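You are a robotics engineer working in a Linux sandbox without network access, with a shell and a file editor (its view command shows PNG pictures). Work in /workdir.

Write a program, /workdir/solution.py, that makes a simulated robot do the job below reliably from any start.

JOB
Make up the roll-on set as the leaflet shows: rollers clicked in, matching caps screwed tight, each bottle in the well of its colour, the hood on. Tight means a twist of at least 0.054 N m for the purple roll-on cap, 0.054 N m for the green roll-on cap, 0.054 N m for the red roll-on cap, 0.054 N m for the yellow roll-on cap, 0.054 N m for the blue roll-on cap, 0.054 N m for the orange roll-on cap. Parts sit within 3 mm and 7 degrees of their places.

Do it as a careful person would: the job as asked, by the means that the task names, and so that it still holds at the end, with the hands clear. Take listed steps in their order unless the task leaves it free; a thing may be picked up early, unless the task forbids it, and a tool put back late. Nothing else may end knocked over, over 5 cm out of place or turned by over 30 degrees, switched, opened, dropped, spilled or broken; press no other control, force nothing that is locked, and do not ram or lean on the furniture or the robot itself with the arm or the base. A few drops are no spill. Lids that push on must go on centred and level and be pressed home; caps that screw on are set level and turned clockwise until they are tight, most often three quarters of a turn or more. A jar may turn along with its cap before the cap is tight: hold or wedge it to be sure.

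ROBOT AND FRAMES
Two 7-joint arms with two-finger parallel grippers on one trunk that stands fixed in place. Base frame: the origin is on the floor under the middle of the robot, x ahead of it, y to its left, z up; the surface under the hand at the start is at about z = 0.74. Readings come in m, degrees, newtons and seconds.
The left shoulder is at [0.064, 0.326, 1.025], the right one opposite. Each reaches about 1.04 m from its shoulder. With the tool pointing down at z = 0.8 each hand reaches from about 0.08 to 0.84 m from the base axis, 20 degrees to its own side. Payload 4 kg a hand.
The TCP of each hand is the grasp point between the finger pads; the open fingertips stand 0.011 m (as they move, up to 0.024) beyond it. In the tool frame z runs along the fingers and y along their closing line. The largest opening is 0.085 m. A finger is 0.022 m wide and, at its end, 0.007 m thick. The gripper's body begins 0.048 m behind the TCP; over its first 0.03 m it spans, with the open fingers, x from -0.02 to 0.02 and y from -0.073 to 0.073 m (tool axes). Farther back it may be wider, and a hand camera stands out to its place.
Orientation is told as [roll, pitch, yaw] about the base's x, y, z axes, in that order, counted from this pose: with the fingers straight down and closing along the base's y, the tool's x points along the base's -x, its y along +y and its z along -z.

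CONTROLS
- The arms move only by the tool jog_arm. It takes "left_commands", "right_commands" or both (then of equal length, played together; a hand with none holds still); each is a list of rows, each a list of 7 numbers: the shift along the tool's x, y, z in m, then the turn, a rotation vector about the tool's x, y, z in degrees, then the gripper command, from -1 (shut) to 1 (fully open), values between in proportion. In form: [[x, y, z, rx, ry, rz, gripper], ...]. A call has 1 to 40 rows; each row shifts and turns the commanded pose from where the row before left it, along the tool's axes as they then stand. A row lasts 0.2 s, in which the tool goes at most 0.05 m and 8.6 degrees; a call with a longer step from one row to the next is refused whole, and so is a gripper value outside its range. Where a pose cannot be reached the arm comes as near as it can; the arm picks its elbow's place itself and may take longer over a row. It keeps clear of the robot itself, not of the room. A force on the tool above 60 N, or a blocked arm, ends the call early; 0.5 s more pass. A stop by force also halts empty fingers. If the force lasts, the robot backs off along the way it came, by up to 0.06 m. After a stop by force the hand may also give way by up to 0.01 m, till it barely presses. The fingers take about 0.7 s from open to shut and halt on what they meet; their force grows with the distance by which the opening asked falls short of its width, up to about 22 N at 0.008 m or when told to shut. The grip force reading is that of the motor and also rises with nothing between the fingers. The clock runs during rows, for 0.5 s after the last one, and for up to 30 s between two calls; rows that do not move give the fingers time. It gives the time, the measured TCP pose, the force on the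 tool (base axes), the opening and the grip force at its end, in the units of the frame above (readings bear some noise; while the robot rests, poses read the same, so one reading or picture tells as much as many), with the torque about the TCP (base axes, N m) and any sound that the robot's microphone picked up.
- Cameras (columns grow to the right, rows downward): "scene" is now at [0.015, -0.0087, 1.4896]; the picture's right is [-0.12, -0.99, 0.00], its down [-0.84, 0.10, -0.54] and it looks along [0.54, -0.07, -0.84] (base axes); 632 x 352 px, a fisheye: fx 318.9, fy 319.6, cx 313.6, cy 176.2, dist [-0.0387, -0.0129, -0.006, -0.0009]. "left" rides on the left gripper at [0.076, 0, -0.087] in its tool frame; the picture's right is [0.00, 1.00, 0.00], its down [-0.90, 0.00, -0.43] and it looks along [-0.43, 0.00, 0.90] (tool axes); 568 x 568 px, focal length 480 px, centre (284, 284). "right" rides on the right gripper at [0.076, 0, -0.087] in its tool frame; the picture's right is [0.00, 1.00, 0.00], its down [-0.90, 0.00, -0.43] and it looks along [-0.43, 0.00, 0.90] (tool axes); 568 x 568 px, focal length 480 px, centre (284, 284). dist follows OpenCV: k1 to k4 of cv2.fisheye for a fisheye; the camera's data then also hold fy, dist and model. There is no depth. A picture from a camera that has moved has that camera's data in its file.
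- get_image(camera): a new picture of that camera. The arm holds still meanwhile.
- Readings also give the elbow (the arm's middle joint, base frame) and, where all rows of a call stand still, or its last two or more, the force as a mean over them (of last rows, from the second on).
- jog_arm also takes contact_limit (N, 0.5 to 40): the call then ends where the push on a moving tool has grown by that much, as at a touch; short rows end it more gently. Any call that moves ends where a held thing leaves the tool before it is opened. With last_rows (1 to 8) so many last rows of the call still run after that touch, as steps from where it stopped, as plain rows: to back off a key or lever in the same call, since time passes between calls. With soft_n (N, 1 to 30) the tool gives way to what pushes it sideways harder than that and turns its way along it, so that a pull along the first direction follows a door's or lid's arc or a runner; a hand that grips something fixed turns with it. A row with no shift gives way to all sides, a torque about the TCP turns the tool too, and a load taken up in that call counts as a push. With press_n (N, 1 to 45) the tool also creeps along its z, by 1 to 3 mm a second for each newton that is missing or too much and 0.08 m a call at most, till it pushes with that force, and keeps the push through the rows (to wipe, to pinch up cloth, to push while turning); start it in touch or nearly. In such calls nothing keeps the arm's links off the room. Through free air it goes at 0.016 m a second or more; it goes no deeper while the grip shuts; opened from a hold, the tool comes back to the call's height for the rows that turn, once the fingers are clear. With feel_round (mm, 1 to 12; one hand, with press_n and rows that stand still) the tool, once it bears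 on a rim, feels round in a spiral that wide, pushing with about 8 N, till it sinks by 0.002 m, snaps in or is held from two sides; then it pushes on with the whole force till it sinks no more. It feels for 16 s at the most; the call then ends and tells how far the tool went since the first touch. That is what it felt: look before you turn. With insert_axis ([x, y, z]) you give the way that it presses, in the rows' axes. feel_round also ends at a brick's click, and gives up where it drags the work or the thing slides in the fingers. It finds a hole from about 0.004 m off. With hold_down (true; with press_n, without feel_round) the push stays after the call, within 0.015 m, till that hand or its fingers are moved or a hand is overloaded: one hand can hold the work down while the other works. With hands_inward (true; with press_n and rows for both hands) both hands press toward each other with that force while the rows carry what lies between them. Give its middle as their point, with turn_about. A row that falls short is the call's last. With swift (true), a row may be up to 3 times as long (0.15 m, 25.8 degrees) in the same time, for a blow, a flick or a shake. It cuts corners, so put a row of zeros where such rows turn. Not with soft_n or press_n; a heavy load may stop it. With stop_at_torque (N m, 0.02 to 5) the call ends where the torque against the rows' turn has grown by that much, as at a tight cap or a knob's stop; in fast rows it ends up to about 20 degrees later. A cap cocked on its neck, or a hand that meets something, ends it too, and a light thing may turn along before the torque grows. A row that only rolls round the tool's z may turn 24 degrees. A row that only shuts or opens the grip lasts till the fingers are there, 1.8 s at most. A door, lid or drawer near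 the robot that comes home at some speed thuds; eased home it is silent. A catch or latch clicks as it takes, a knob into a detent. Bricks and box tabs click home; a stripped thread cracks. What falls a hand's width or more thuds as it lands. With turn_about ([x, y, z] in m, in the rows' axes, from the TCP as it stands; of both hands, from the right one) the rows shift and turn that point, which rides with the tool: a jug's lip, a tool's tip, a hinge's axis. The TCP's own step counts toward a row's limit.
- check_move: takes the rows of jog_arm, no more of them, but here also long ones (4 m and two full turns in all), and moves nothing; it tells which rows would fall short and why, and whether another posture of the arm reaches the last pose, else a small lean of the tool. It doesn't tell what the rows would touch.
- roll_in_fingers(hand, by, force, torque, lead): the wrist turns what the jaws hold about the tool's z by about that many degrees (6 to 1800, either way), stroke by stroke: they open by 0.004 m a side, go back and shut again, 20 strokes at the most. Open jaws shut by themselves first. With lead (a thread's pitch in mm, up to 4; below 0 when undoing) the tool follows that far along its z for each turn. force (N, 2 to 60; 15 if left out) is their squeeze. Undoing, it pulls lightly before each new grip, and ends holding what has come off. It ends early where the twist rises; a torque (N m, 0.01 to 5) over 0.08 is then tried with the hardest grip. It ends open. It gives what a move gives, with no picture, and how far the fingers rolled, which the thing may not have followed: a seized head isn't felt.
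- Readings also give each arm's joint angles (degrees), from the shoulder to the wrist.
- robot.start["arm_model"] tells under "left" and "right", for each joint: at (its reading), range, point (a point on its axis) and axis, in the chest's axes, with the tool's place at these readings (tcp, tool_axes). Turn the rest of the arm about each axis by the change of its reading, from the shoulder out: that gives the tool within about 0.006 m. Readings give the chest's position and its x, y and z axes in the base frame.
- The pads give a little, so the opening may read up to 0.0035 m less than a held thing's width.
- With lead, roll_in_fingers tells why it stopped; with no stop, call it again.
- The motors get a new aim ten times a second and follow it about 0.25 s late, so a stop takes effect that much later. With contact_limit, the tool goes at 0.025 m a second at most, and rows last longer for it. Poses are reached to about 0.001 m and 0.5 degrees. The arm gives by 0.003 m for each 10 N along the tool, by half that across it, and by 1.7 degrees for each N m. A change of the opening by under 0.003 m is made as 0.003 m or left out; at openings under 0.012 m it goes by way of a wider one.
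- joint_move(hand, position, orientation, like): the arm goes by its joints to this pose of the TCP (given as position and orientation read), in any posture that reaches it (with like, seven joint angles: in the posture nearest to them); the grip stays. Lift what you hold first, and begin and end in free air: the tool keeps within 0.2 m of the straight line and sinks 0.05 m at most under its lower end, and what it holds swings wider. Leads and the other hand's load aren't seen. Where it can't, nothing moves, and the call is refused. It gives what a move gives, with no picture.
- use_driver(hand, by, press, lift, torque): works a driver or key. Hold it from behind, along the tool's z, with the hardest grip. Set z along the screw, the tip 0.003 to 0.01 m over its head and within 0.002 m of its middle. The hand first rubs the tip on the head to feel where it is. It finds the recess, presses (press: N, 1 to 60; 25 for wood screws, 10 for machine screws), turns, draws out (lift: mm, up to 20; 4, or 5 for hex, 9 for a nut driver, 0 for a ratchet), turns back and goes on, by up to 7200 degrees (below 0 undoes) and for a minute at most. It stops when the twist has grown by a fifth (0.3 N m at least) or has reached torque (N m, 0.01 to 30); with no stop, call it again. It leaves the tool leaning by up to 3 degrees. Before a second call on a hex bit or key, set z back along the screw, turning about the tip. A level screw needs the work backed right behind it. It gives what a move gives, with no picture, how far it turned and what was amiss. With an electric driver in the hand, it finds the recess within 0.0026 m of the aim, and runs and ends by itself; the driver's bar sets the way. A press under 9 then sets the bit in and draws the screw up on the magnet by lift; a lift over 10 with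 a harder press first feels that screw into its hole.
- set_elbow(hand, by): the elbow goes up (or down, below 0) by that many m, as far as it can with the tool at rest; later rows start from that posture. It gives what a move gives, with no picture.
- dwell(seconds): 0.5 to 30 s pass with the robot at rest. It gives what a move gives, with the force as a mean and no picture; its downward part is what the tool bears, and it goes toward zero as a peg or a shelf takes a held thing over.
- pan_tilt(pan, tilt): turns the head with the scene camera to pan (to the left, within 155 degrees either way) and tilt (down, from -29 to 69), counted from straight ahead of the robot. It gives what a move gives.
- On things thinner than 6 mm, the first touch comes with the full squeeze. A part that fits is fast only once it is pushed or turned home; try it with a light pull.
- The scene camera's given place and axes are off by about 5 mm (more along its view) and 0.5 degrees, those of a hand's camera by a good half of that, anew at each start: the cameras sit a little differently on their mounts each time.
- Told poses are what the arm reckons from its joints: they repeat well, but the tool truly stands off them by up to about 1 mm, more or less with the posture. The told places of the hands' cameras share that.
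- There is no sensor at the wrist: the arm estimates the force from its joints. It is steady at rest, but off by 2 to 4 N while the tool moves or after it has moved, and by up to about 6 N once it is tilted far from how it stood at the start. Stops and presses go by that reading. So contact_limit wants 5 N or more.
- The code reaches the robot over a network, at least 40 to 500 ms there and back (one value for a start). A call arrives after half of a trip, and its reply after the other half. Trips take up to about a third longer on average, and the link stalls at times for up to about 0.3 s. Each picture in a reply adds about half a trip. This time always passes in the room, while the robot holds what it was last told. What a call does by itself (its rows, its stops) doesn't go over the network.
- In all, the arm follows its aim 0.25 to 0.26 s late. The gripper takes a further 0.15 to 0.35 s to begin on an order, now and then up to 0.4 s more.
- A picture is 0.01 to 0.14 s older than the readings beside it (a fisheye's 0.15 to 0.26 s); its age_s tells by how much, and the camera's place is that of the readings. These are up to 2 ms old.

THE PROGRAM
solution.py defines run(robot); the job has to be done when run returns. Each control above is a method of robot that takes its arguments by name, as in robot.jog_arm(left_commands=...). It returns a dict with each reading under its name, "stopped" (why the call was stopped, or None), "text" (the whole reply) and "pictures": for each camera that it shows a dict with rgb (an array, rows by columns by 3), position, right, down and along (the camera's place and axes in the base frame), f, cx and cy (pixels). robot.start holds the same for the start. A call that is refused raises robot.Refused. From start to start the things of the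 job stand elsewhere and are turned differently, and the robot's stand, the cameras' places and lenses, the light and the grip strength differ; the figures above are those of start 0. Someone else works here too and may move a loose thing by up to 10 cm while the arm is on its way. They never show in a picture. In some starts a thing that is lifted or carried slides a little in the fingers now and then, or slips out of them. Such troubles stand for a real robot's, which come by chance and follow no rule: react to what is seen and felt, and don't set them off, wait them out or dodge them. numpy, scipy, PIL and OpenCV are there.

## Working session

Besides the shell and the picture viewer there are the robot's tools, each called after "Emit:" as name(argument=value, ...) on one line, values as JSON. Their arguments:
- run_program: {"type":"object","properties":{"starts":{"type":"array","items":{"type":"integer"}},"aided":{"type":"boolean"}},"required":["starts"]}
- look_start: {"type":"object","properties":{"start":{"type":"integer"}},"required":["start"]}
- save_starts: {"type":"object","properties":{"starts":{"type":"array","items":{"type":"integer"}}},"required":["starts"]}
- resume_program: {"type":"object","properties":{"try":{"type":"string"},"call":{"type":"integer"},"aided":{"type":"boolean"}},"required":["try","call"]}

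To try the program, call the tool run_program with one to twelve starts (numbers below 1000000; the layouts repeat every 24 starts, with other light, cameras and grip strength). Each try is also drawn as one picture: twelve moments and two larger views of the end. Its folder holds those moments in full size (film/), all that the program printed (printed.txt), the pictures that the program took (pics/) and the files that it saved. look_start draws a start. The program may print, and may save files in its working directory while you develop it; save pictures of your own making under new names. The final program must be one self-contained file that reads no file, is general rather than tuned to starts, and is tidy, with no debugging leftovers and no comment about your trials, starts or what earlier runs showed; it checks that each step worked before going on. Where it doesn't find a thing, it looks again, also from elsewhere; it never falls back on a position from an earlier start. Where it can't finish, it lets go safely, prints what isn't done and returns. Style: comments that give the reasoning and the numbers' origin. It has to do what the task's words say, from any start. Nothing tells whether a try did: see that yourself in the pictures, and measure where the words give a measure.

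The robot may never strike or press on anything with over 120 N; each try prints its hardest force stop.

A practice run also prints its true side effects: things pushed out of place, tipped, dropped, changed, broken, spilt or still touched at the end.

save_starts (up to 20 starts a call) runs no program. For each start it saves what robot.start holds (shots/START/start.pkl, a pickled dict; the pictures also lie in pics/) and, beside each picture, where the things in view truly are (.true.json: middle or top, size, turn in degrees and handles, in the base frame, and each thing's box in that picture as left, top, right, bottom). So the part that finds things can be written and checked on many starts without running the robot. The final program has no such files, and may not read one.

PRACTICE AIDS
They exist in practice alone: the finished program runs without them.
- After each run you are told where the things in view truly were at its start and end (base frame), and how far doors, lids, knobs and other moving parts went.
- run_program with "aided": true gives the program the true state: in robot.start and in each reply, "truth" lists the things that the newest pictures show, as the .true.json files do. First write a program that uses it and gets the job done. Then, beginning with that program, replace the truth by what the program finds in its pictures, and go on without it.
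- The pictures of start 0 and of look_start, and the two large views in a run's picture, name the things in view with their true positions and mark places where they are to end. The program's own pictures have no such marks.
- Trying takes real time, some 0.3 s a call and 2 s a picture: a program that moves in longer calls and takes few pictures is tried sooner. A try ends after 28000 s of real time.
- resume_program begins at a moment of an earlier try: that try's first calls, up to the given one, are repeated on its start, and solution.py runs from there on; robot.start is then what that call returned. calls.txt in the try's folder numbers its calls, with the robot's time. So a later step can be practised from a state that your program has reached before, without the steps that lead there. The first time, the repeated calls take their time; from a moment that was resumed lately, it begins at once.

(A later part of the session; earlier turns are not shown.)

```bash
cd /workdir && sed -n 288,312p src/30_vision.py; cat src/40_arm.py src/50_plan.py
```

```text
    camera.wood = np.nanmedian(np.vstack(tones), 0)
    hand, told = Pose([0, 0, 0]), camera.mount
    sighting = Sighting([View(np.mean([rgb for rgb, _ in shots], 0), camera, hand)], PADS, "shade")
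    for spin, reaches in ((0.0, (40, 30, 20, 12, 8)), (1.0, (6, 4, 2, 2, 2))):
        def place(x, first=camera.mount):
            camera.mount = Pose([0, 0, 0], Rotation.from_rotvec(x[3:], degrees=True).as_matrix()) @ (first + x[:3])
            return hand

        place(sighting.solve(place, [0.005] * 3 + [spin] * 3, reaches))
    if np.linalg.norm(camera.mount.p - told.p) > 0.015:
        print("a camera does not make out its fingers; its told place is used")
        camera.mount = told


# ---------------------------------------------------------------- finding things

class Map:
    """A grid over a part of the table, on which the views are laid together."""

    def __init__(self, area, cell):
        self.cell = cell
        self.xs, self.ys = (np.arange(low, high, cell) for low, high in area)
        self.points = np.stack(np.meshgrid(self.xs, self.ys, [0.0], indexing="ij"), -1)[:, :, 0]

    def lay(self, view, image, height):
# ---------------------------------------------------------------- the arms

# Room that a travelling hand leaves around itself: the arm's simple model is off by up to 16 mm.
TRAVEL_ROOM = 0.025
# It also stays above the height of a bottle, since someone may have moved one.
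TRAVEL_FLOOR = TABLE + BOTTLE_HEIGHT + 0.012


class Dropped(Trouble):
    """The thing in the fingers has left them."""


class Refusal(Trouble):
    """The robot would not do a call."""


class Link:
    """The robot, its latest readings and how many snaps it has heard."""

    def __init__(self, robot):
        self.robot = robot
        self.readings = robot.start
        self.snaps = 0

    def call(self, control, **arguments):
        try:
            reply = getattr(self.robot, control)(**arguments)
        except self.robot.Refused as refusal:
            raise Refusal(f"{control} was refused: {refusal}")
        if "left_position" in reply:
            self.readings = reply
        self.snaps += any("heard" in line and ("snap" in line or "click" in line) for line in reply["text"].split("\n"))
        return reply


class Arm:
    def __init__(self, link, room, name):
        self.link, self.room, self.name = link, room, name
        self.side = 1 if name == "left" else -1
        self.chain = Chain(link.robot.start, name)
        self.other = None
        self.order = self.width
        # The thing in the fingers, its pose in the tool's frame, and the tool's pose and opening when it was taken.
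        self.load = None
        self.grasp = None
        self.taken_at = None
        self.held_width = 0.0
        picture = link.robot.start["pictures"][name]
        told = Pose(picture["position"], np.array([picture["right"], picture["down"], picture["along"]]).T)
        mount = self.pose.inverse() @ told
        self.camera = Camera(Pose(mount.p, Rotation.from_matrix(mount.R).as_matrix()), picture)

    def reading(self, name):
        return np.array(self.link.readings[f"{self.name}_{name}"], float)

    @property
    def pose(self):
        return Pose(self.reading("position"), axes_from_angles(self.reading("orientation")))

    @property
    def joints(self):
        return self.reading("joint angles")

    @property
    def width(self):
        return float(self.reading("width"))

    def load_points(self):
        """What the load hides from the camera, in the tool's frame. The hood is clear."""
        return self.grasp.apply(self.load.points()) if self.load and self.load.kind != "hood" else None

    def picture(self):
        return self.link.call("get_image", camera=self.name)["pictures"][self.name]["rgb"]

    def look(self, at_load=False):
        """A view of the room, without what the load hides; or one of the load, in the frame SLIDING."""
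        if at_load:
            return View(self.picture(), self.camera, SLIDING, self.camera.blind(self.width))
        return View(self.picture(), self.camera, self.pose, self.camera.blind(self.width, self.load_points()))

    def run_rows(self, rows, **options):
        grip = min(1.0, 2 * self.order / FULL_OPENING - 1)
        rows = [[float(v) for v in row] + [grip] for row in rows]
        for first in range(0, len(rows), 40):
            reply = self.link.call("jog_arm", **{self.name + "_commands": rows[first:first + 40]}, **options)
            self.check_load()
            if reply["stopped"]:
                break
        return reply

    def check_load(self):
        if self.load and self.width < self.held_width - 0.004:
            thing, self.load = self.load, None
            raise Dropped(f"the {thing} slipped out of the fingers")

    def open(self, width):
        if self.load:
            self.load.pose, self.load = self.pose @ self.grasp, None
        if width != self.order:
            self.order = width
            self.run_rows([[0] * 6])

    def shut(self):
        self.order = 0.0
        self.run_rows([[0] * 6])

    def jog(self, goal, step=0.03, **options):
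        """A straight move. It is counted from the measured pose, so each one takes out the last one's error.
        The row at rest on its end makes the readings fit a picture taken after it."""
        here = self.pose
        shift = here.R.T @ (goal.p - here.p)
        spin = Rotation.from_matrix(here.R.T @ goal.R).as_rotvec(degrees=True)
        count = max(1, math.ceil(max(np.linalg.norm(shift) / step, np.linalg.norm(spin) / 6)))
        rows = [[*Rotation.from_rotvec(-spin * i / count, degrees=True).apply(shift / count), *spin / count]
                for i in range(count)]
        return self.run_rows(rows + [[0] * 6], **options)

    def shift(self, by, **options):
        return self.jog(self.pose + by, **options)

    def creep(self, goal, way=-UP):
        """Arrives within 0.7 mm across the way: the joints stick by 1 mm, but alike in short steps along one way."""
        for short in (0.004, 0.002, 0.0):
            self.jog(goal + -short * way)
        # The ends of the block show an error in the hand's heading too.
        points = self.grasp.apply(self.load.points()) if self.load else np.zeros((1, 3))
        for _ in range(4):
            if np.linalg.norm(np.cross(self.pose.apply(points) - goal.apply(points), way), axis=1).max() > 0.0007:
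                self.jog(goal)

    def feel_along(self, goal, way, distance):
        """Comes to the goal along a way, ready to stop at a touch, and creeps the last millimetres."""
        self.jog(goal + -distance * way)
        for _ in range(2):
            if not self.jog(goal + -0.006 * way, step=0.005, contact_limit=8)["stopped"]:
                break
        if np.linalg.norm(self.pose.p - goal.p) > 0.009:
            self.jog(goal + -distance * way)
            raise Trouble(f"the {self.name} hand met something")
        self.creep(goal, way)

    def feel_table(self):
        """Touches the table with the fingertips and gives its height as the arm reckons it.
        The force reading is rough, so the touch is made twice."""
        goal = self.pose + -0.008 * UP
        for _ in range(2):
            self.jog(goal, step=0.001, contact_limit=5)
        height = self.pose.apply(hand_points(self.width))[:, 2].min()
        if abs(height - TABLE) > 0.004:
            raise Trouble(f"the {self.name} hand does not feel the table")
        return height

    def skin(self):
        points = hand_points(self.width)
        return np.vstack([points, self.grasp.apply(self.load.points())]) if self.load else points

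    def clearance(self, points):
        """The least distance from points of this hand to the things in the room and to the other hand."""
        other = self.other.pose.apply(self.other.skin())
        near = points[((points > other.min(0) - 0.05) & (points < other.max(0) + 0.05)).all(1)]
        return cKDTree(other).query(near)[0].min(initial=self.room.clearance(points, [self.load]))

    def room_at(self, pose):
        points = pose.apply(self.skin())
        return min(points[:, 2].min() - TABLE, self.clearance(points))

    def can_hover(self, pose, room=0.012):
        return self.chain.posture(pose) is not None and self.room_at(pose) > room

    def travel_margin(self, points):
        """By how much the points of a travelling hand have more room than it needs."""
        return min(points[:, 2].min() - TRAVEL_FLOOR, self.clearance(points) - TRAVEL_ROOM)

    def clear_above(self, pose):
        """The lowest pose straight above from which the hand can travel, so that a part which slips has not far to fall."""
        best, most, skin = pose, -math.inf, self.skin()
        for rise in np.arange(0, 0.25, 0.015):
            raised = self.chain.within_reach(pose + UP * rise) if rise else pose
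            margin = self.travel_margin(raised.apply(skin))
            if margin > most + 0.002 and (not rise or self.chain.posture(raised) is not None):
                best, most = raised, margin
            if most > 0.012:
                break
        return best

    def margins_along(self, postures):
        """By how much the worst of these postures keeps each rule of travel: it has room, is off the trunk,
        stays over the table and not far above it, and holds an open bottle or a box about upright."""
        elbow, wrist, tcp, axes = self.chain.forward(postures)
        upright = self.load and self.load.kind in ("bottle", "block", "hood") and not self.load.lies
        yield self.chain.off_trunk(elbow, wrist, tcp).min()
        yield min(tcp[:, 0].min() - 0.25, 0.55 - abs(tcp[:, 1] - self.side * 0.05).max())
        yield TABLE + (0.4 if self.load else 0.6) - tcp[:, 2].max()
        yield (axes @ self.grasp.R[:, 2])[:, 2].min() - 0.8 if upright else 0.0
        yield self.travel_margin((self.skin() @ axes.transpose(0, 2, 1) + tcp[:, None]).reshape(-1, 3))

    def routes(self, last, chance):
        """Clear paths from the present posture to another, as rows of joint angles: the direct one, ones on which
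        the shoulder lifts the arm more and more, and ones that go round by chance."""
        first = self.joints
        share = np.linspace(0, 1, int(abs(last - first).max() / 3) + 12)[:, None]
        direct = first + share * (last - first)
        lifting = -np.sign(direct[:, 1:2]) * np.eye(7)[1] * np.minimum(1, abs(direct[:, 1:2]) / 25)
        bulge = np.minimum(1, 5 * np.minimum(share, 1 - share))
        least = [min(0.0, margin - 0.004) for margin in self.margins_along([first, last])]
        detours = [lifting * angle for angle in (0, 4, 8, 13, 19, 25)]
        detours += [lifting * chance.uniform(0, 25) + chance.normal(0, spread, 7) for spread in np.linspace(5, 40, 300)]
        for detour in detours:
            path = direct + bulge * detour
            in_range = (abs(path[1:-1]) < self.chain.limit - 1).all() and path[:, 3].min() > 3
            if in_range and all(margin >= bound for margin, bound in zip(self.margins_along(path), least)):
                yield path

    def legs(self, path):
        """Cuts a path where turning the joints evenly would leave it, or would take the tool further
        from a straight line than joint_move allows."""
        start, ends, tcp = 0, [], self.chain.forward(path)[2]
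        while start < len(path) - 1:
            for end in range(len(path) - 1, start, -1):
                share, part = np.linspace(0, 1, end - start + 1)[:, None], slice(start, end + 1)
                strays = abs(path[start] + share * (path[end] - path[start]) - path[part]).max()
                off_line = np.linalg.norm(tcp[start] + share * (tcp[end] - tcp[start]) - tcp[part], axis=1).max()
                if strays < 1.5 and off_line < 0.06 and tcp[part, 2].min() > min(tcp[start, 2], tcp[end, 2]) - 0.025:
                    break
            ends.append(path[end])
            start = end
        return ends

    def follow(self, path, end):
        """Goes along a path by the joints; false if the robot refuses a leg, which then has moved nothing."""
        for joints in self.legs(path):
            _, _, tcp, axes = self.chain.forward(joints)
            pose = end if np.array_equal(joints, path[-1]) else Pose(tcp[0], axes[0])
            try:
                self.link.call("joint_move", hand=self.name, position=[float(v) for v in pose.p],
                               orientation=angles_from_axes(pose.R), like=[float(v) for v in joints])
            except Refusal:
                return False
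            self.check_load()
        return True

    def travel(self, goal):
        """Up, across and down."""
        start, end = self.clear_above(self.pose), self.clear_above(goal)
        if np.linalg.norm(start.p - self.pose.p) > 0.002:
            self.jog(start)
        last = self.chain.posture(end, self.chain.posture(goal))
        if last is None:
            raise Trouble(f"the {self.name} hand does not reach")
        for refused in range(8):
            paths = self.routes(last, np.random.default_rng(refused))
            path = next(itertools.islice(paths, refused * 2, None), None)
            if path is not None and self.follow(path, end):
                break
        else:
            raise Trouble(f"no clear way for the {self.name} hand")
        self.jog(goal)
        if np.linalg.norm(self.pose.p - goal.p) > 0.008:
            raise Trouble(f"the {self.name} hand did not arrive")

    def step_over(self, goal):
        """A short move that keeps the posture: straight if that is clear, else as little higher as it takes."""
        start = self.pose
        least = min(0.008, self.room_at(start), self.room_at(goal)) - 0.001
        for height in min(start.p[2], goal.p[2]) + np.arange(0, 0.15, 0.015):
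            first, last = (pose + UP * max(0, height - pose.p[2]) for pose in (start, goal))
            if all(self.room_at(Pose(p, goal.R)) > least for p in np.linspace(first.p, last.p, 12)):
                break
        else:
            raise Trouble(f"no clear way for the {self.name} hand")
        for pose in (first, last):
            if min(np.linalg.norm(pose.p - end.p) for end in (start, goal)) > 0.001:
                self.jog(self.chain.within_reach(pose))
        self.jog(goal)

    def viewpoint(self, target, heading, tilt, distance):
        """The pose that has the target in the middle of the picture. At a tilt of 25 the camera looks straight down."""
        axes = tool_axes(heading, tilt)
        return Pose(target - axes @ self.camera.mount.apply(UP * distance), axes)

    def view_of(self, target, choices):
        """A view of the target from the first (heading, tilt, distance) that is free and within reach, or None."""
        for choice in choices:
            pose = self.viewpoint(target, *choice)
            if self.can_hover(pose, 0.02):
                self.travel(pose)
                return self.look()
        return None

    def view_pair(self, goal, target, across, apart=0.07):
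        """Two views of the target's points, from a hand's width before the goal pose and from either side.
        They give depth too, and they share the arm's small errors with the move that follows."""
        clear = (~self.camera.blind(self.width, self.load_points())).astype(np.float32)
        best, most = None, 0.0
        stands = ((0.075, 0.01), (0.075, -0.02), (0.11, -0.02), (0.075, 0.03), (0.11, 0.03), (0.075, 0.08), (0.075, 0.13))
        for swing, (back, lift), middle in itertools.product((0, 15, -15), stands, (0.0, -0.5, 0.5)):
            hover = Pose(goal.p + UP * lift - goal.R[:, 2] * back, turn("z", swing) @ goal.R)
            poses = [self.chain.within_reach(hover + across * apart * (middle + share)) for share in (-0.5, 0.5)]
            shown = min(np.nan_to_num(sample(clear, self.camera.project(pose, target))).mean() for pose in poses)
            # A swing of the wrist is only for an arm that cannot fold any further.
            worth = shown * (0.5 if swing else 1)
            if worth > most + 0.1 and all(self.can_hover(pose) for pose in poses):
                best, most = poses, worth
        if best is None:
            raise Trouble(f"the {self.name} hand has no room to look")
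        self.travel(best[0])
        views = [self.look()]
        self.step_over(best[1])
        return views + [self.look()]

    def park(self):
        """High up on its own side, out of the other arm's way and out of its pictures."""
        rest = Pose([0.33, self.side * 0.47, TABLE + 0.3], tool_axes(self.side * 20, 15))
        if np.linalg.norm(self.pose.p - rest.p) > 0.02:
            self.travel(rest)


# ---------------------------------------------------------------- grips

# For each kind: its width between the pads, the opening that goes round it, and two heights along its
# own z: the fingertips stay above the first, so that the part can go in, and the pads hold the second.
GRIPS = {"block": (BLOCK[1], 0.054, 0.014, 0.022), "bottle": (0.020, 0.032, 0.028, 0.038),
         "roller": (0.0133, 0.025, 0.0005, 0.004), "cap": (0.0196, 0.031, 0.003, 0.0125),
         "hood": (2 * KNOB_RADIUS, 0.032, HOOD[2] + 0.003, HOOD[2] + 0.013)}
# For each kind: how far it goes into its place, how much too high it ends at the most when it is in,
# and the same for a part that has slid down in the fingers.
FITS = {"block": (RECESS_DEPTH, 0.0027, 0.0055), "bottle": (WELL_DEPTH, 0.012, 0.012), "roller": (0.007, 0.0037, 0.0057),
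        "cap": (0.0165, 0.003, 0.008), "hood": (0.081, 0.01, 0.01)}
# Where a part is tried, in steps of 1.2 mm (about its play): ahead, and along the closing line. The pads
# centre it on that line, so it is more likely to be off ahead.
SEARCH = ((0, 0), (1, 0), (-1, 0), (0, 1), (0, -1), (-2, 0), (2, 0), (1, 1), (-1, -1), (1, -1), (-1, 1), (-3, 0), (3, 0))
# The arm comes to a height within 1 mm.
TABLE_GAP = 0.001
# The fingers let go by this much: there are only 15 mm between two bottles of the set.
RELEASE = 0.007


class Grip:
    """A way to take a thing. Turned is counted from the axis of a lying part and from the length of a box.
    A grip that only fetches a thing need not leave it free to go into the set."""

    def __init__(self, thing, fetch, turned, tilt, roll=0):
        self.thing, self.fetch, self.turned, self.tilt, self.roll = thing, fetch, turned, tilt, roll
        self.width, self.opening, self.lowest, self.held = GRIPS[thing.kind]
        if thing.lies and turned % 180:
            radius, low, high = ROUND[thing.kind]
            self.width = float(abs(level_way(turned)) @ [2 * radius, high - low, 0])
            self.opening, self.held = min(self.width + 0.01, FULL_OPENING), (low + high) / 2

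    def pose(self):
        """The tool's pose for the thing as it is now, or None if the pads would hold too little of it."""
        thing = self.thing
        heading = self.turned + (heading_of(thing.pose.R[:, 2]) if thing.lies else thing.pose.yaw * (thing.kind in BOXES))
        axes, way, tip = tool_axes(heading, self.tilt, self.roll), level_way(heading), tip_length(self.width)
        centre = thing.pose.apply(UP * self.held)
        if thing.pose.R[2, 2] > 0.5:
            floor = thing.pose.p[2] + self.lowest
        else:
            floor = thing.pose.apply(thing.points())[:, 2].min() + TABLE_GAP
        side = self.opening / 2 + 0.007
        corner = (lattice((-0.011, 0.011), (-side, side), (tip, tip), 1.0) @ axes[2]).min()
        tcp = centre - axes[:, 2] * (centre[2] + corner - floor) / axes[2, 2]
        # The stretch of a level line through the held place that the pads cover.
        along = np.arange(-0.04, 0.04, 0.0005)
        line = (centre + np.outer(along, way) - tcp) @ axes
        covered = along[(abs(line[:, 0]) <= 0.011) & (line[:, 2] < tip - 0.001)]
        if len(covered) < 12:
            return None
        if thing.lies and not self.fetch:
            tcp = tcp + thing.pose.R[:, 2] * (self.lowest - self.held + 0.011 / abs(axes[:, 0] @ way))
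        else:
            tcp = tcp - way * covered.mean()
        return Pose(tcp, axes) if (centre - tcp) @ axes[:, 2] < tip - 0.002 else None


def grip_choices(thing, fetch):
    """Grips, and how little each is liked. A lying part is best taken leaning toward its top: when it is set
    upright, the hand then points a little down and clears the table. The pads reach less far round it
    for that, which the thin roller can spare least. A part that is hemmed in can be fetched by its ends or askew."""
    if thing.lies:
        best = -3 if fetch or thing.kind == "roller" else -12
        for turned, lean, roll in itertools.product((0, 180), (-40, -30, -20, -12, -7, -3, 0, 10, 20, 30, 40), (0, 5, -5, 9, -9)):
            yield Grip(thing, fetch, turned, lean if turned == 0 else -lean, roll), ((lean - best) / 12) ** 2 + (roll / 3) ** 2
        for turned, tilt in itertools.product(range(0, 360, 18), range(-40, 61, 10)):
            if fetch and turned % 180:
                yield Grip(thing, fetch, turned, tilt), 4 + (tilt / 20) ** 2 + 20 * math.sin(math.radians(2 * turned)) ** 4
    elif thing.kind == "block":
        for turned, tilt in itertools.product((0, 180), range(-40, 41, 10)):
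            yield Grip(thing, fetch, turned, tilt), (tilt / 15) ** 2
    else:
        for turned, tilt in itertools.product(range(0, 360, 15), range(0, 61, 10)):
            yield Grip(thing, fetch, turned, tilt), (tilt / 15) ** 2


def as_held(thing, tool):
    """The thing's pose in the tool's frame. A round part is spun so that its y is the closing line."""
    grasp = tool.inverse() @ thing.pose
    return grasp @ Pose([0, 0, 0], turn("z", heading_of(grasp.R[1]) - 90)) if thing.kind in ROUND else grasp


def pose_cost(arm, pose, opening, skip, backs):
    """How awkward and how tight a pose is, also when drawn back along the fingers; infinite if it cannot be."""
    joints = arm.chain.posture(pose)
    if joints is None or (pose.R @ arm.camera.mount.R)[2, 2] > -0.3:
        return math.inf
    hand = hand_points(opening)
    heights = pose.apply(hand)[:, 2] - TABLE
    if heights.min() < 0 or heights[hand[:, 2] < -0.045].min() < 0.012:
        return math.inf
    points = np.vstack([pose.apply(hand - UP * back) for back in backs])
    room = arm.room.clearance(points, skip)
    if room < 0.0005:
        return math.inf
    # The arm is to keep some stretch in hand, and some fold for drawing back.
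    stretch = arm.chain.stretch(pose)
    cost = (arm.chain.strain(joints) / 2 + (max(0, stretch - arm.chain.reach + 0.02) / 0.007) ** 2
            + (max(0, 0.35 - stretch) / 0.025) ** 2)
    if room < 0.008:
        # The set's bottles are known better than the rest, and they give way in their wells.
        rest = arm.room.clearance(points, [*skip, *(t for t in arm.room.things if t.fitted and t.kind in ROUND)])
        cost += (max(0, 0.003 - room) / 0.001) ** 2 + (max(0, 0.008 - rest) / 0.002) ** 2
    return cost


def ending_cost(arm, pose, opening, skip):
    """At the set the closing line is to be level, and the hand is not to lie along the row of bottles."""
    along_row = pose.R[:, 2] @ arm.room.one("plinth").pose.R[:, 0]
    return pose_cost(arm, pose, opening, skip, (0.0, 0.06)) + (pose.R[2, 1] / 0.15) ** 2 + (along_row / 0.35) ** 2


class Plan:
    """Which arm takes a thing with which grip, and the pose in which it is to end. The cheaper plan is the lesser."""

    def __init__(self, cost=math.inf, arm=None, grip=None, goal=None):
        self.cost, self.arm, self.grip, self.goal = cost, arm, grip, goal
        self.thing = grip and grip.thing
        self.aside = grip and grip.fetch

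    def __lt__(self, other):
        return self.cost < other.cost


def plan_move(arms, thing, goals, skip, shake, fetch=False):
    """The best way to take a thing and bring it to one of the goals; its cost is infinite if there is none.
    Shake adds chance to the costs, so that a step which has failed is not done in the same way again."""
    chance = np.random.default_rng(round(shake * 100))
    picks = []
    for (grip, dislike), arm in itertools.product(grip_choices(thing, fetch), arms):
        tool = grip.pose()
        if tool is not None:
            cost = dislike + pose_cost(arm, tool, grip.opening, [thing], (0.0, 0.025, 0.06)) + shake * chance.random()
            picks.append((cost, arm, grip, as_held(thing, tool)))
    spins = [Pose([0, 0, 0], turn("z", a)) for a in (range(0, 360, 10) if thing.kind in ROUND else [0])]
    goals = [goal @ spin for goal in goals for spin in spins]
    best, endings, above = Plan(), {}, UP * (0 if fetch else FITS[thing.kind][0] + 0.012)
    for cost, arm, grip, grasp in sorted(picks, key=lambda pick: pick[0]):
        if cost >= best.cost:
            break
        key = (arm, *np.round(grasp.R, 3).ravel())
        if key not in endings:
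            tools = [goal @ grasp.inverse() for goal in goals]
            endings[key] = [ending_cost(arm, tool, grip.width + RELEASE, [thing, *skip]) + shake * chance.random()
                            if abs(tool.R[2, 1]) < 0.25 and arm.chain.stretch(tool + above) < arm.chain.reach - 0.01
                            else math.inf for tool in tools]
        if cost + min(endings[key], default=math.inf) < best.cost:
            best = Plan(cost + min(endings[key]), arm, grip, goals[np.argmin(endings[key])])
    return best
```

```bash
cd /workdir && sed -n 1,330p src/60_job.py
```

```text
# ---------------------------------------------------------------- the job

# A cap that rests on its thread has its open end this far above the bottle's bottom; two turns take it 5 mm down.
CAP_REST, CAP_TRAVEL, THREAD_PITCH = 0.0575, 0.005, 2.6
# The job asks for 0.054 N m. The wrist's reading is rough, so nearly twice that is given.
TIGHT = 0.1
# A bottle is lifted this far in its well while its cap is turned: the fingers, 9 mm down on the cap,
# then pass over the caps beside it.
LIFT, CAP_GRIP = 0.015, 0.009
# A true part's outline has a contrast of 0.35 or more.
SEEN = 0.25
# A plan that costs this much has a finger within 2 mm of something, or a joint at its end.
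AWKWARD = 10.0
# What it costs to move a thing twice.
DETOUR = 4.0


class Job:
    def __init__(self, robot):
        self.link, self.room = Link(robot), Room()
        self.arms = [Arm(self.link, self.room, name) for name in ("left", "right")]
        self.arms[0].other, self.arms[1].other = self.arms[::-1]
        self.wells = {}
        self.surveys = 0
        self.shake = 0.0
        # Places where a close look did not find the part that was thought to be there, or where no hand gets.
        self.doubts = []

    def need(self, kind, colour=None):
        thing = self.room.one(kind, colour)
        if thing is None:
            raise Trouble(f"the {Thing(kind, None, colour)} is nowhere to be seen")
        return thing

    def besides(self, *things):
        """All other parts but those in the hands."""
        return [t for t in self.room.things if t not in things and t not in [arm.load for arm in self.arms]]

    # ------------------------------------------------------------ taking stock

    def sweep(self):
        """Overlapping views straight down on the table, each time from other places."""
        views, axes = [], tool_axes(0, 25.5)
        aside = level_way(137.5 * self.surveys) * 0.035 * (self.surveys > 0)
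        self.surveys += 1
        for arm, ys in zip(self.arms, ((0.36, 0.22, 0.08), (-0.47, -0.33, -0.19, -0.05))):
            arm.other.park()
            arm.open(FULL_OPENING)
            shots = []
            for row, x in enumerate((0.39, 0.555, 0.72)):
                for y in ys[::(-1) ** row]:
                    arm.travel(Pose(aside + [x, y, TABLE + 0.38] - axes @ arm.camera.mount.p, axes))
                    shots.append((arm.picture(), arm.pose))
            if arm.camera.wood is None:
                calibrate(arm.camera, shots)
            views += [View(rgb, arm.camera, tool, arm.camera.blind(FULL_OPENING)) for rgb, tool in shots]
        return views

    def find_set(self, views):
        """Finds the set again."""
        room, plinth = self.room, self.room.fitted("plinth")
        sighting = Sighting(facing(views, plinth.middle, 4), SHAPES["plinth"], "walnut", self.besides(plinth))
        found = sighting.refine(plinth.pose, 0.008, 3.0)
        if sighting.contrast(found) < SEEN * 0.6:
            matches = find_box(views, "plinth", [])
            if not matches:
                raise Trouble("the plinth is nowhere to be seen")
            found = max(matches, key=lambda match: match[1])[0].pose
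        room.move_set(level_motion(plinth.pose, found))

    def missed(self, views):
        """The parts that are not seen at their places in the set."""
        for thing in self.room.things:
            if thing.fitted and thing.kind in ROUND:
                near = facing(views, thing.middle, 6)
                if thing.kind == "bottle":
                    colour, shown = label_colour(near, thing)
                    seen = colour == thing.colour and shown > 0.05
                else:
                    sighting = sight_of(near[:4], thing, [])
                    seen = thing.fast or sighting.contrast(sighting.refine(thing.pose, 0.003, 0.0)) > SEEN * 0.6
                if not seen:
                    yield thing

    def take_stock(self, views):
        """Finds every part that is not in the set, and maps what else is on the table.
        A part that is missed in the set counts as out of it only if it is found elsewhere."""
        room = self.room
        room.things = [thing for thing in room.things if thing.fitted]
        room.table = table_cells(views)
        missed = list(self.missed(views))

        def trust(match):
            return match[1] * 0.6 ** sum(np.linalg.norm(match[0].middle - place) < 0.01 for place in self.doubts)

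        def keep(find, kind, colour=None, count=1):
            wanted = count - len(room.all(kind, colour))
            doubtful = [thing for thing in missed if thing in room.all(kind, colour)]
            for thing, score in sorted(find(wanted + len(doubtful)) if wanted or doubtful else [], key=trust, reverse=True):
                apart = all(np.linalg.norm(thing.middle - other.middle) > 0.01 for other in room.things)
                if score > SEEN and apart and thing.colour == colour and wanted + len(doubtful) > 0:
                    room.things.append(thing)
                    wanted -= 1
                    if wanted < 0:
                        room.things.remove(doubtful.pop())
                        wanted = 0

        for kind in ("block", "plinth", "hood"):
            keep(lambda _: find_box(views, kind, room.things), kind)
        for colour in COLOURS:
            keep(lambda count: find_round(views, "cap", colour, room.things, count), "cap", colour)
        bottles = functools.cache(lambda: find_round(views, "bottle", None, room.things, 7 - len(room.all("bottle"))))
        for colour in COLOURS:
            keep(lambda _: bottles(), "bottle", colour)
        keep(lambda count: find_round(views, "roller", None, room.things, count), "roller", count=len(COLOURS))
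        room.set_heights(foreign_heights(views, room.things))

    def survey(self):
        views = self.sweep()
        if self.room.fitted("plinth"):
            self.find_set(views)
        self.take_stock(views)
        self.need("hood")
        self.need("plinth").fitted = True

    # ------------------------------------------------------------ taking and putting

    def locate(self, thing, views):
        """Measures a loose part again from close by. A lying one may have rolled or turned a little,
        and a roller's ends are told apart more surely from there."""
        sighting = sight_of(views, thing, self.room.things)
        found = sighting.refine(thing.pose, 0.006, 12.0 if thing.lies else 2.0 * (thing.kind in BOXES), 0.0006)
        if thing.lies and (thing.kind == "roller" or sighting.contrast(found) < 2 * SEEN):
            afresh = Thing(thing.kind, found, thing.colour)
            if rest_on_table(views, afresh, self.besides(thing)) > sighting.contrast(found) + 0.03:
                found, thing.lead = afresh.pose, 0.0
        seen = sighting.contrast(found) > SEEN * 0.8
        if thing.kind == "bottle":
            # In front of the plinth or behind the hood its outline is weak; from straight above its label does not show.
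            colour, shown = label_colour(views, Thing("bottle", found))
            seen = seen or shown > 0.35 if colour == thing.colour else seen and shown < 0.1
        if not seen:
            self.doubts.append(thing.middle)
            raise Trouble(f"the {thing} is not where it was")
        thing.pose = found
        if thing.kind == "cap":
            self.weigh_ends(thing, open_end_lead(views, thing))

    @staticmethod
    def weigh_ends(cap, lead):
        """Adds what a view says about a cap's ends to what was known, and turns its pose over if that tips the scale."""
        cap.lead += lead
        if cap.lead < 0:
            cap.pose, cap.lead = turned_over(cap), -cap.lead

    def orient(self, arm, thing):
        """From above, a lying cap's ends look alike and the block's labels do not show: it takes a slanting look."""
        arm.other.park()
        if thing.kind == "block":
            # A face shows to a hand that leans toward it, or to one beyond it whose camera looks back.
            ways = ((0, 60), (180, -10), (0, 50), (180, 0))
            choices = [[(thing.pose.yaw + side + off + back, tilt, 0.24) for off in (0, 25, -25) for back, tilt in ways]
                       for side in (90, 270)]
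            views = [view for view in (arm.view_of(thing.middle, choice) for choice in choices) if view]
            self.locate(thing, views)
            self.wells, thing.lead = read_block(views, thing), 1.0
        else:
            axis = heading_of(thing.pose.R[:, 2])
            view = arm.view_of(thing.middle, [(axis + side, tilt, 0.18) for tilt in (-5, 55, 5, 45) for side in (0, 180)])
            if view:
                self.locate(thing, [view])

    def pick_up(self, plan):
        """Takes the plan's thing; false if it turns out to lie another way than was planned for."""
        arm, grip, thing = plan.arm, plan.grip, plan.thing
        arm.other.park()
        arm.open(grip.opening)
        planned, lay = grip.pose(), thing.lies
        self.locate(thing, arm.view_pair(planned, thing.pose.apply(np.vstack(SHAPES[thing.kind])), planned.R[:, 1]))
        tool = grip.pose()
        if tool is None or thing.lies != lay or tool.R[:, 1] @ planned.R[:, 1] < math.cos(math.radians(15)):
            return False
        arm.step_over(tool + -0.06 * tool.R[:, 2])
        arm.feel_along(tool, tool.R[:, 2], 0.03)
        if thing.lies:
            # An error in height would become one sideways when the part is set upright.
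            thing.pose = thing.pose + UP * (arm.feel_table() + ROUND[thing.kind][0] - thing.pose.p[2])
            tool = grip.pose()
            arm.jog(tool)
        arm.shut()
        if not GRIPS[thing.kind][0] - 0.003 < arm.width < grip.width + 0.003:
            raise Trouble(f"the fingers did not get the {thing}")
        # The pads square the part and bring it to their middle.
        grasp = as_held(thing, tool) + tool.R.T @ (tool.p - arm.pose.p) * [1, 0, 1]
        arm.load, arm.grasp, arm.taken_at, arm.held_width = thing, grasp, arm.pose, arm.width
        arm.shift(UP * 0.03, step=0.01)
        return True

    def let_go(self, arm):
        arm.open(min(FULL_OPENING, arm.width + RELEASE))
        arm.jog(arm.chain.within_reach(arm.pose + -0.05 * arm.pose.R[:, 2]), step=0.01)

    def put_down(self, arm, tool):
        """Sets the load on the table, with the tool at about this pose; it may have slid down in the fingers."""
        arm.travel(arm.chain.within_reach(tool + UP * 0.03))
        for _ in range(2):
            arm.jog(tool + -0.002 * UP, step=0.003, contact_limit=6)
        self.let_go(arm)

    def free_places(self, thing):
        """Roomy poses on the table: for the hood out of the hands' way to the set, for the rest well within reach."""
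        room = self.room
        lane = self.need("plinth").pose.apply(lattice((-0.16, 0.16), (-0.4, 0.0), (0.02, 0.02), 0.04))
        places = []
        for (x, y, _), heading in itertools.product(lattice((0.36, 0.72), (-0.44, 0.36), (0, 0), 0.04), (0, 45, 90, -45)):
            if thing.kind in ("roller", "cap"):
                pose = lying(x, y, TABLE + ROUND[thing.kind][0], heading)
            else:
                pose = standing(x, y, TABLE, heading)
            points = pose.apply(thing.points())
            if all(room.on_table(points + 0.04 * way) for way in ring(1.0, 0, 4)):
                worth = min(room.clearance(points, [thing]), 0.07)
                if thing.kind == "hood":
                    worth += min(Thing("hood", pose).distance(lane).min(), 0.06) - 0.01 * np.linalg.norm(pose.p - thing.pose.p)
                else:
                    worth -= 0.1 * abs(x - 0.5) + 0.02 * abs(y)
                places.append((worth, pose))
        best = [pose for _, pose in sorted(places, key=lambda place: -place[0])[:12]]
        return best + [Pose(pose.p, turn("z", 180) @ pose.R) for pose in best]

    def plan_aside(self, thing):
        return plan_move(self.arms, thing, self.free_places(thing), (), self.shake, fetch=True)

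    def put_aside(self, plan):
        if self.pick_up(plan):
            self.put_down(plan.arm, plan.goal @ plan.arm.grasp.inverse())

    def make_room(self, cost, cost_of_step, beside=()):
        """Moves the hood, or a loose part beside the given things, if an awkward step gets easier by that;
        tells whether it did."""
        if cost < AWKWARD:
            return False
        room, best = self.room, None
        for thing in [thing for thing in room.things if not thing.fitted]:
            gaps = [np.linalg.norm(thing.middle - other.middle) for other in beside if other is not thing]
            if thing.kind == "hood" or min(gaps, default=1) < 0.07:
                room.things.remove(thing)
                without = cost_of_step() + DETOUR
                room.things.append(thing)
                if without < cost:
                    plan = self.plan_aside(thing)
                    if without + plan.cost < cost:
                        best, cost = plan, without + plan.cost
        if best:
            self.put_aside(best)
        return best is not None

    # ------------------------------------------------------------ fitting parts into the set

    def seat(self, kind, colour):
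        """The pose that a part has in the set."""
        plinth = self.need("plinth").pose
        if kind in BOXES:
            return plinth + UP * ((BLOCK_SEAT if kind == "block" else HOOD_SEAT) - TABLE)
        if kind == "bottle":
            return plinth @ Pose([self.wells[colour], 0, BOTTLE_SEAT - TABLE])
        return self.room.fitted("bottle", colour).pose + UP * (BOTTLE_HEIGHT if kind == "roller" else CAP_REST)

    @staticmethod
    def sight(arm, tool, shape, cue, pose, others=(), rise=0.0005):
        """Looks at one feature of the set from near the tool's pose; gives the feature's pose."""
        whole = shape is SHAPES["plinth"]
        across, apart = (pose.R @ [0.8, 0.6, 0], 0.14) if whole else (tool.R[:, 1], 0.07)
        sighting = Sighting(arm.view_pair(tool, pose.apply(np.vstack(shape)), across, apart), shape, cue, others)
        found = sighting.refine(pose, 0.007, 3.0 * whole, rise)
        if sighting.contrast(found) < SEEN * 0.6:
            raise Trouble("the set is not where it was")
        return found

    def align_set(self, arm, tool, shape, cue, pose, others=()):
        """Moves the whole set with one feature that is seen from close by; gives that motion."""
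        motion = level_motion(pose, self.sight(arm, tool, shape, cue, pose, others))
        self.room.move_set(motion)
        return motion

    def aim_ahead(self, plan):
        """The block and the hood hide the plinth's ends from the hand that holds them, so it looks beforehand.
        Both ends show only to a camera that faces across the plinth."""
        plinth = self.need("plinth")
        plan.arm.other.park()
        hover = Pose([*plinth.pose.p[:2], TABLE + 0.11], tool_axes(plinth.pose.yaw + 90, 15))
        plan.goal = self.align_set(plan.arm, hover, SHAPES["plinth"], "walnut", plinth.pose, self.besides(plinth)) @ plan.goal

    def aim(self, arm, goal, colour):
        """Looks at the place that the load goes to; gives the goal as it is seen now."""
        room, kind = self.room, arm.load.kind
        tool = goal @ arm.grasp.inverse() + UP * FITS[kind][0]
        if kind == "bottle":
            return self.align_set(arm, tool, WELL, "dark", goal, [t for t in room.all("bottle") if t.fitted]) @ goal
        if kind in ROUND:
            return self.align_set(arm, tool, NECK, "dark", room.fitted("bottle", colour).pose, room.all("roller", colour)) @ goal
        plinth = room.one("plinth")
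        views = arm.view_pair(tool, plinth.pose.apply(plinth.points()), goal.R[:, 1], 0.12)
        if kind == "block":
            shown = Sighting(views, SHAPES["plinth"], "walnut", self.besides(plinth)).contrast(plinth.pose)
        else:
            # Through the hood, the caps show better than the plinth.
            shown = mean_of(np.array([view.at(cap.colour, cap.middle[None]) for cap in room.all("cap") for view in views]), empty=1.0)
        if shown < SEEN * 0.6:
            raise Trouble("the set is not where it was")
        return goal

    @staticmethod
    def touch_down(arm, tool, entry, low_enough):
        """Lowers the load till it touches, and gives how far above the tool's pose that is.
        The force reading is rough, so a touch that is too high counts only if it comes twice."""
        arm.creep(tool + UP * (entry + 0.003))
        for _ in range(2):
            arm.jog(tool + -0.004 * UP, step=0.002, contact_limit=6)
            if arm.pose.p[2] - tool.p[2] < low_enough:
                break
        return arm.pose.p[2] - tool.p[2]

    def lower(self, arm, goal):
        """Sets the load in. Where it ends too high, it is tried again further and further to each side,
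        and a box also turned a little. If it ends only a little too high wherever it is tried, it is in."""
        entry, sure, likely = FITS[arm.load.kind]
        tool = goal @ arm.grasp.inverse()
        aside = level_way(heading_of(tool.R[:, 1])) * 0.0012
        tools = [tool + np.cross(aside, UP) * ahead + aside * sideways for ahead, sideways in SEARCH]
```

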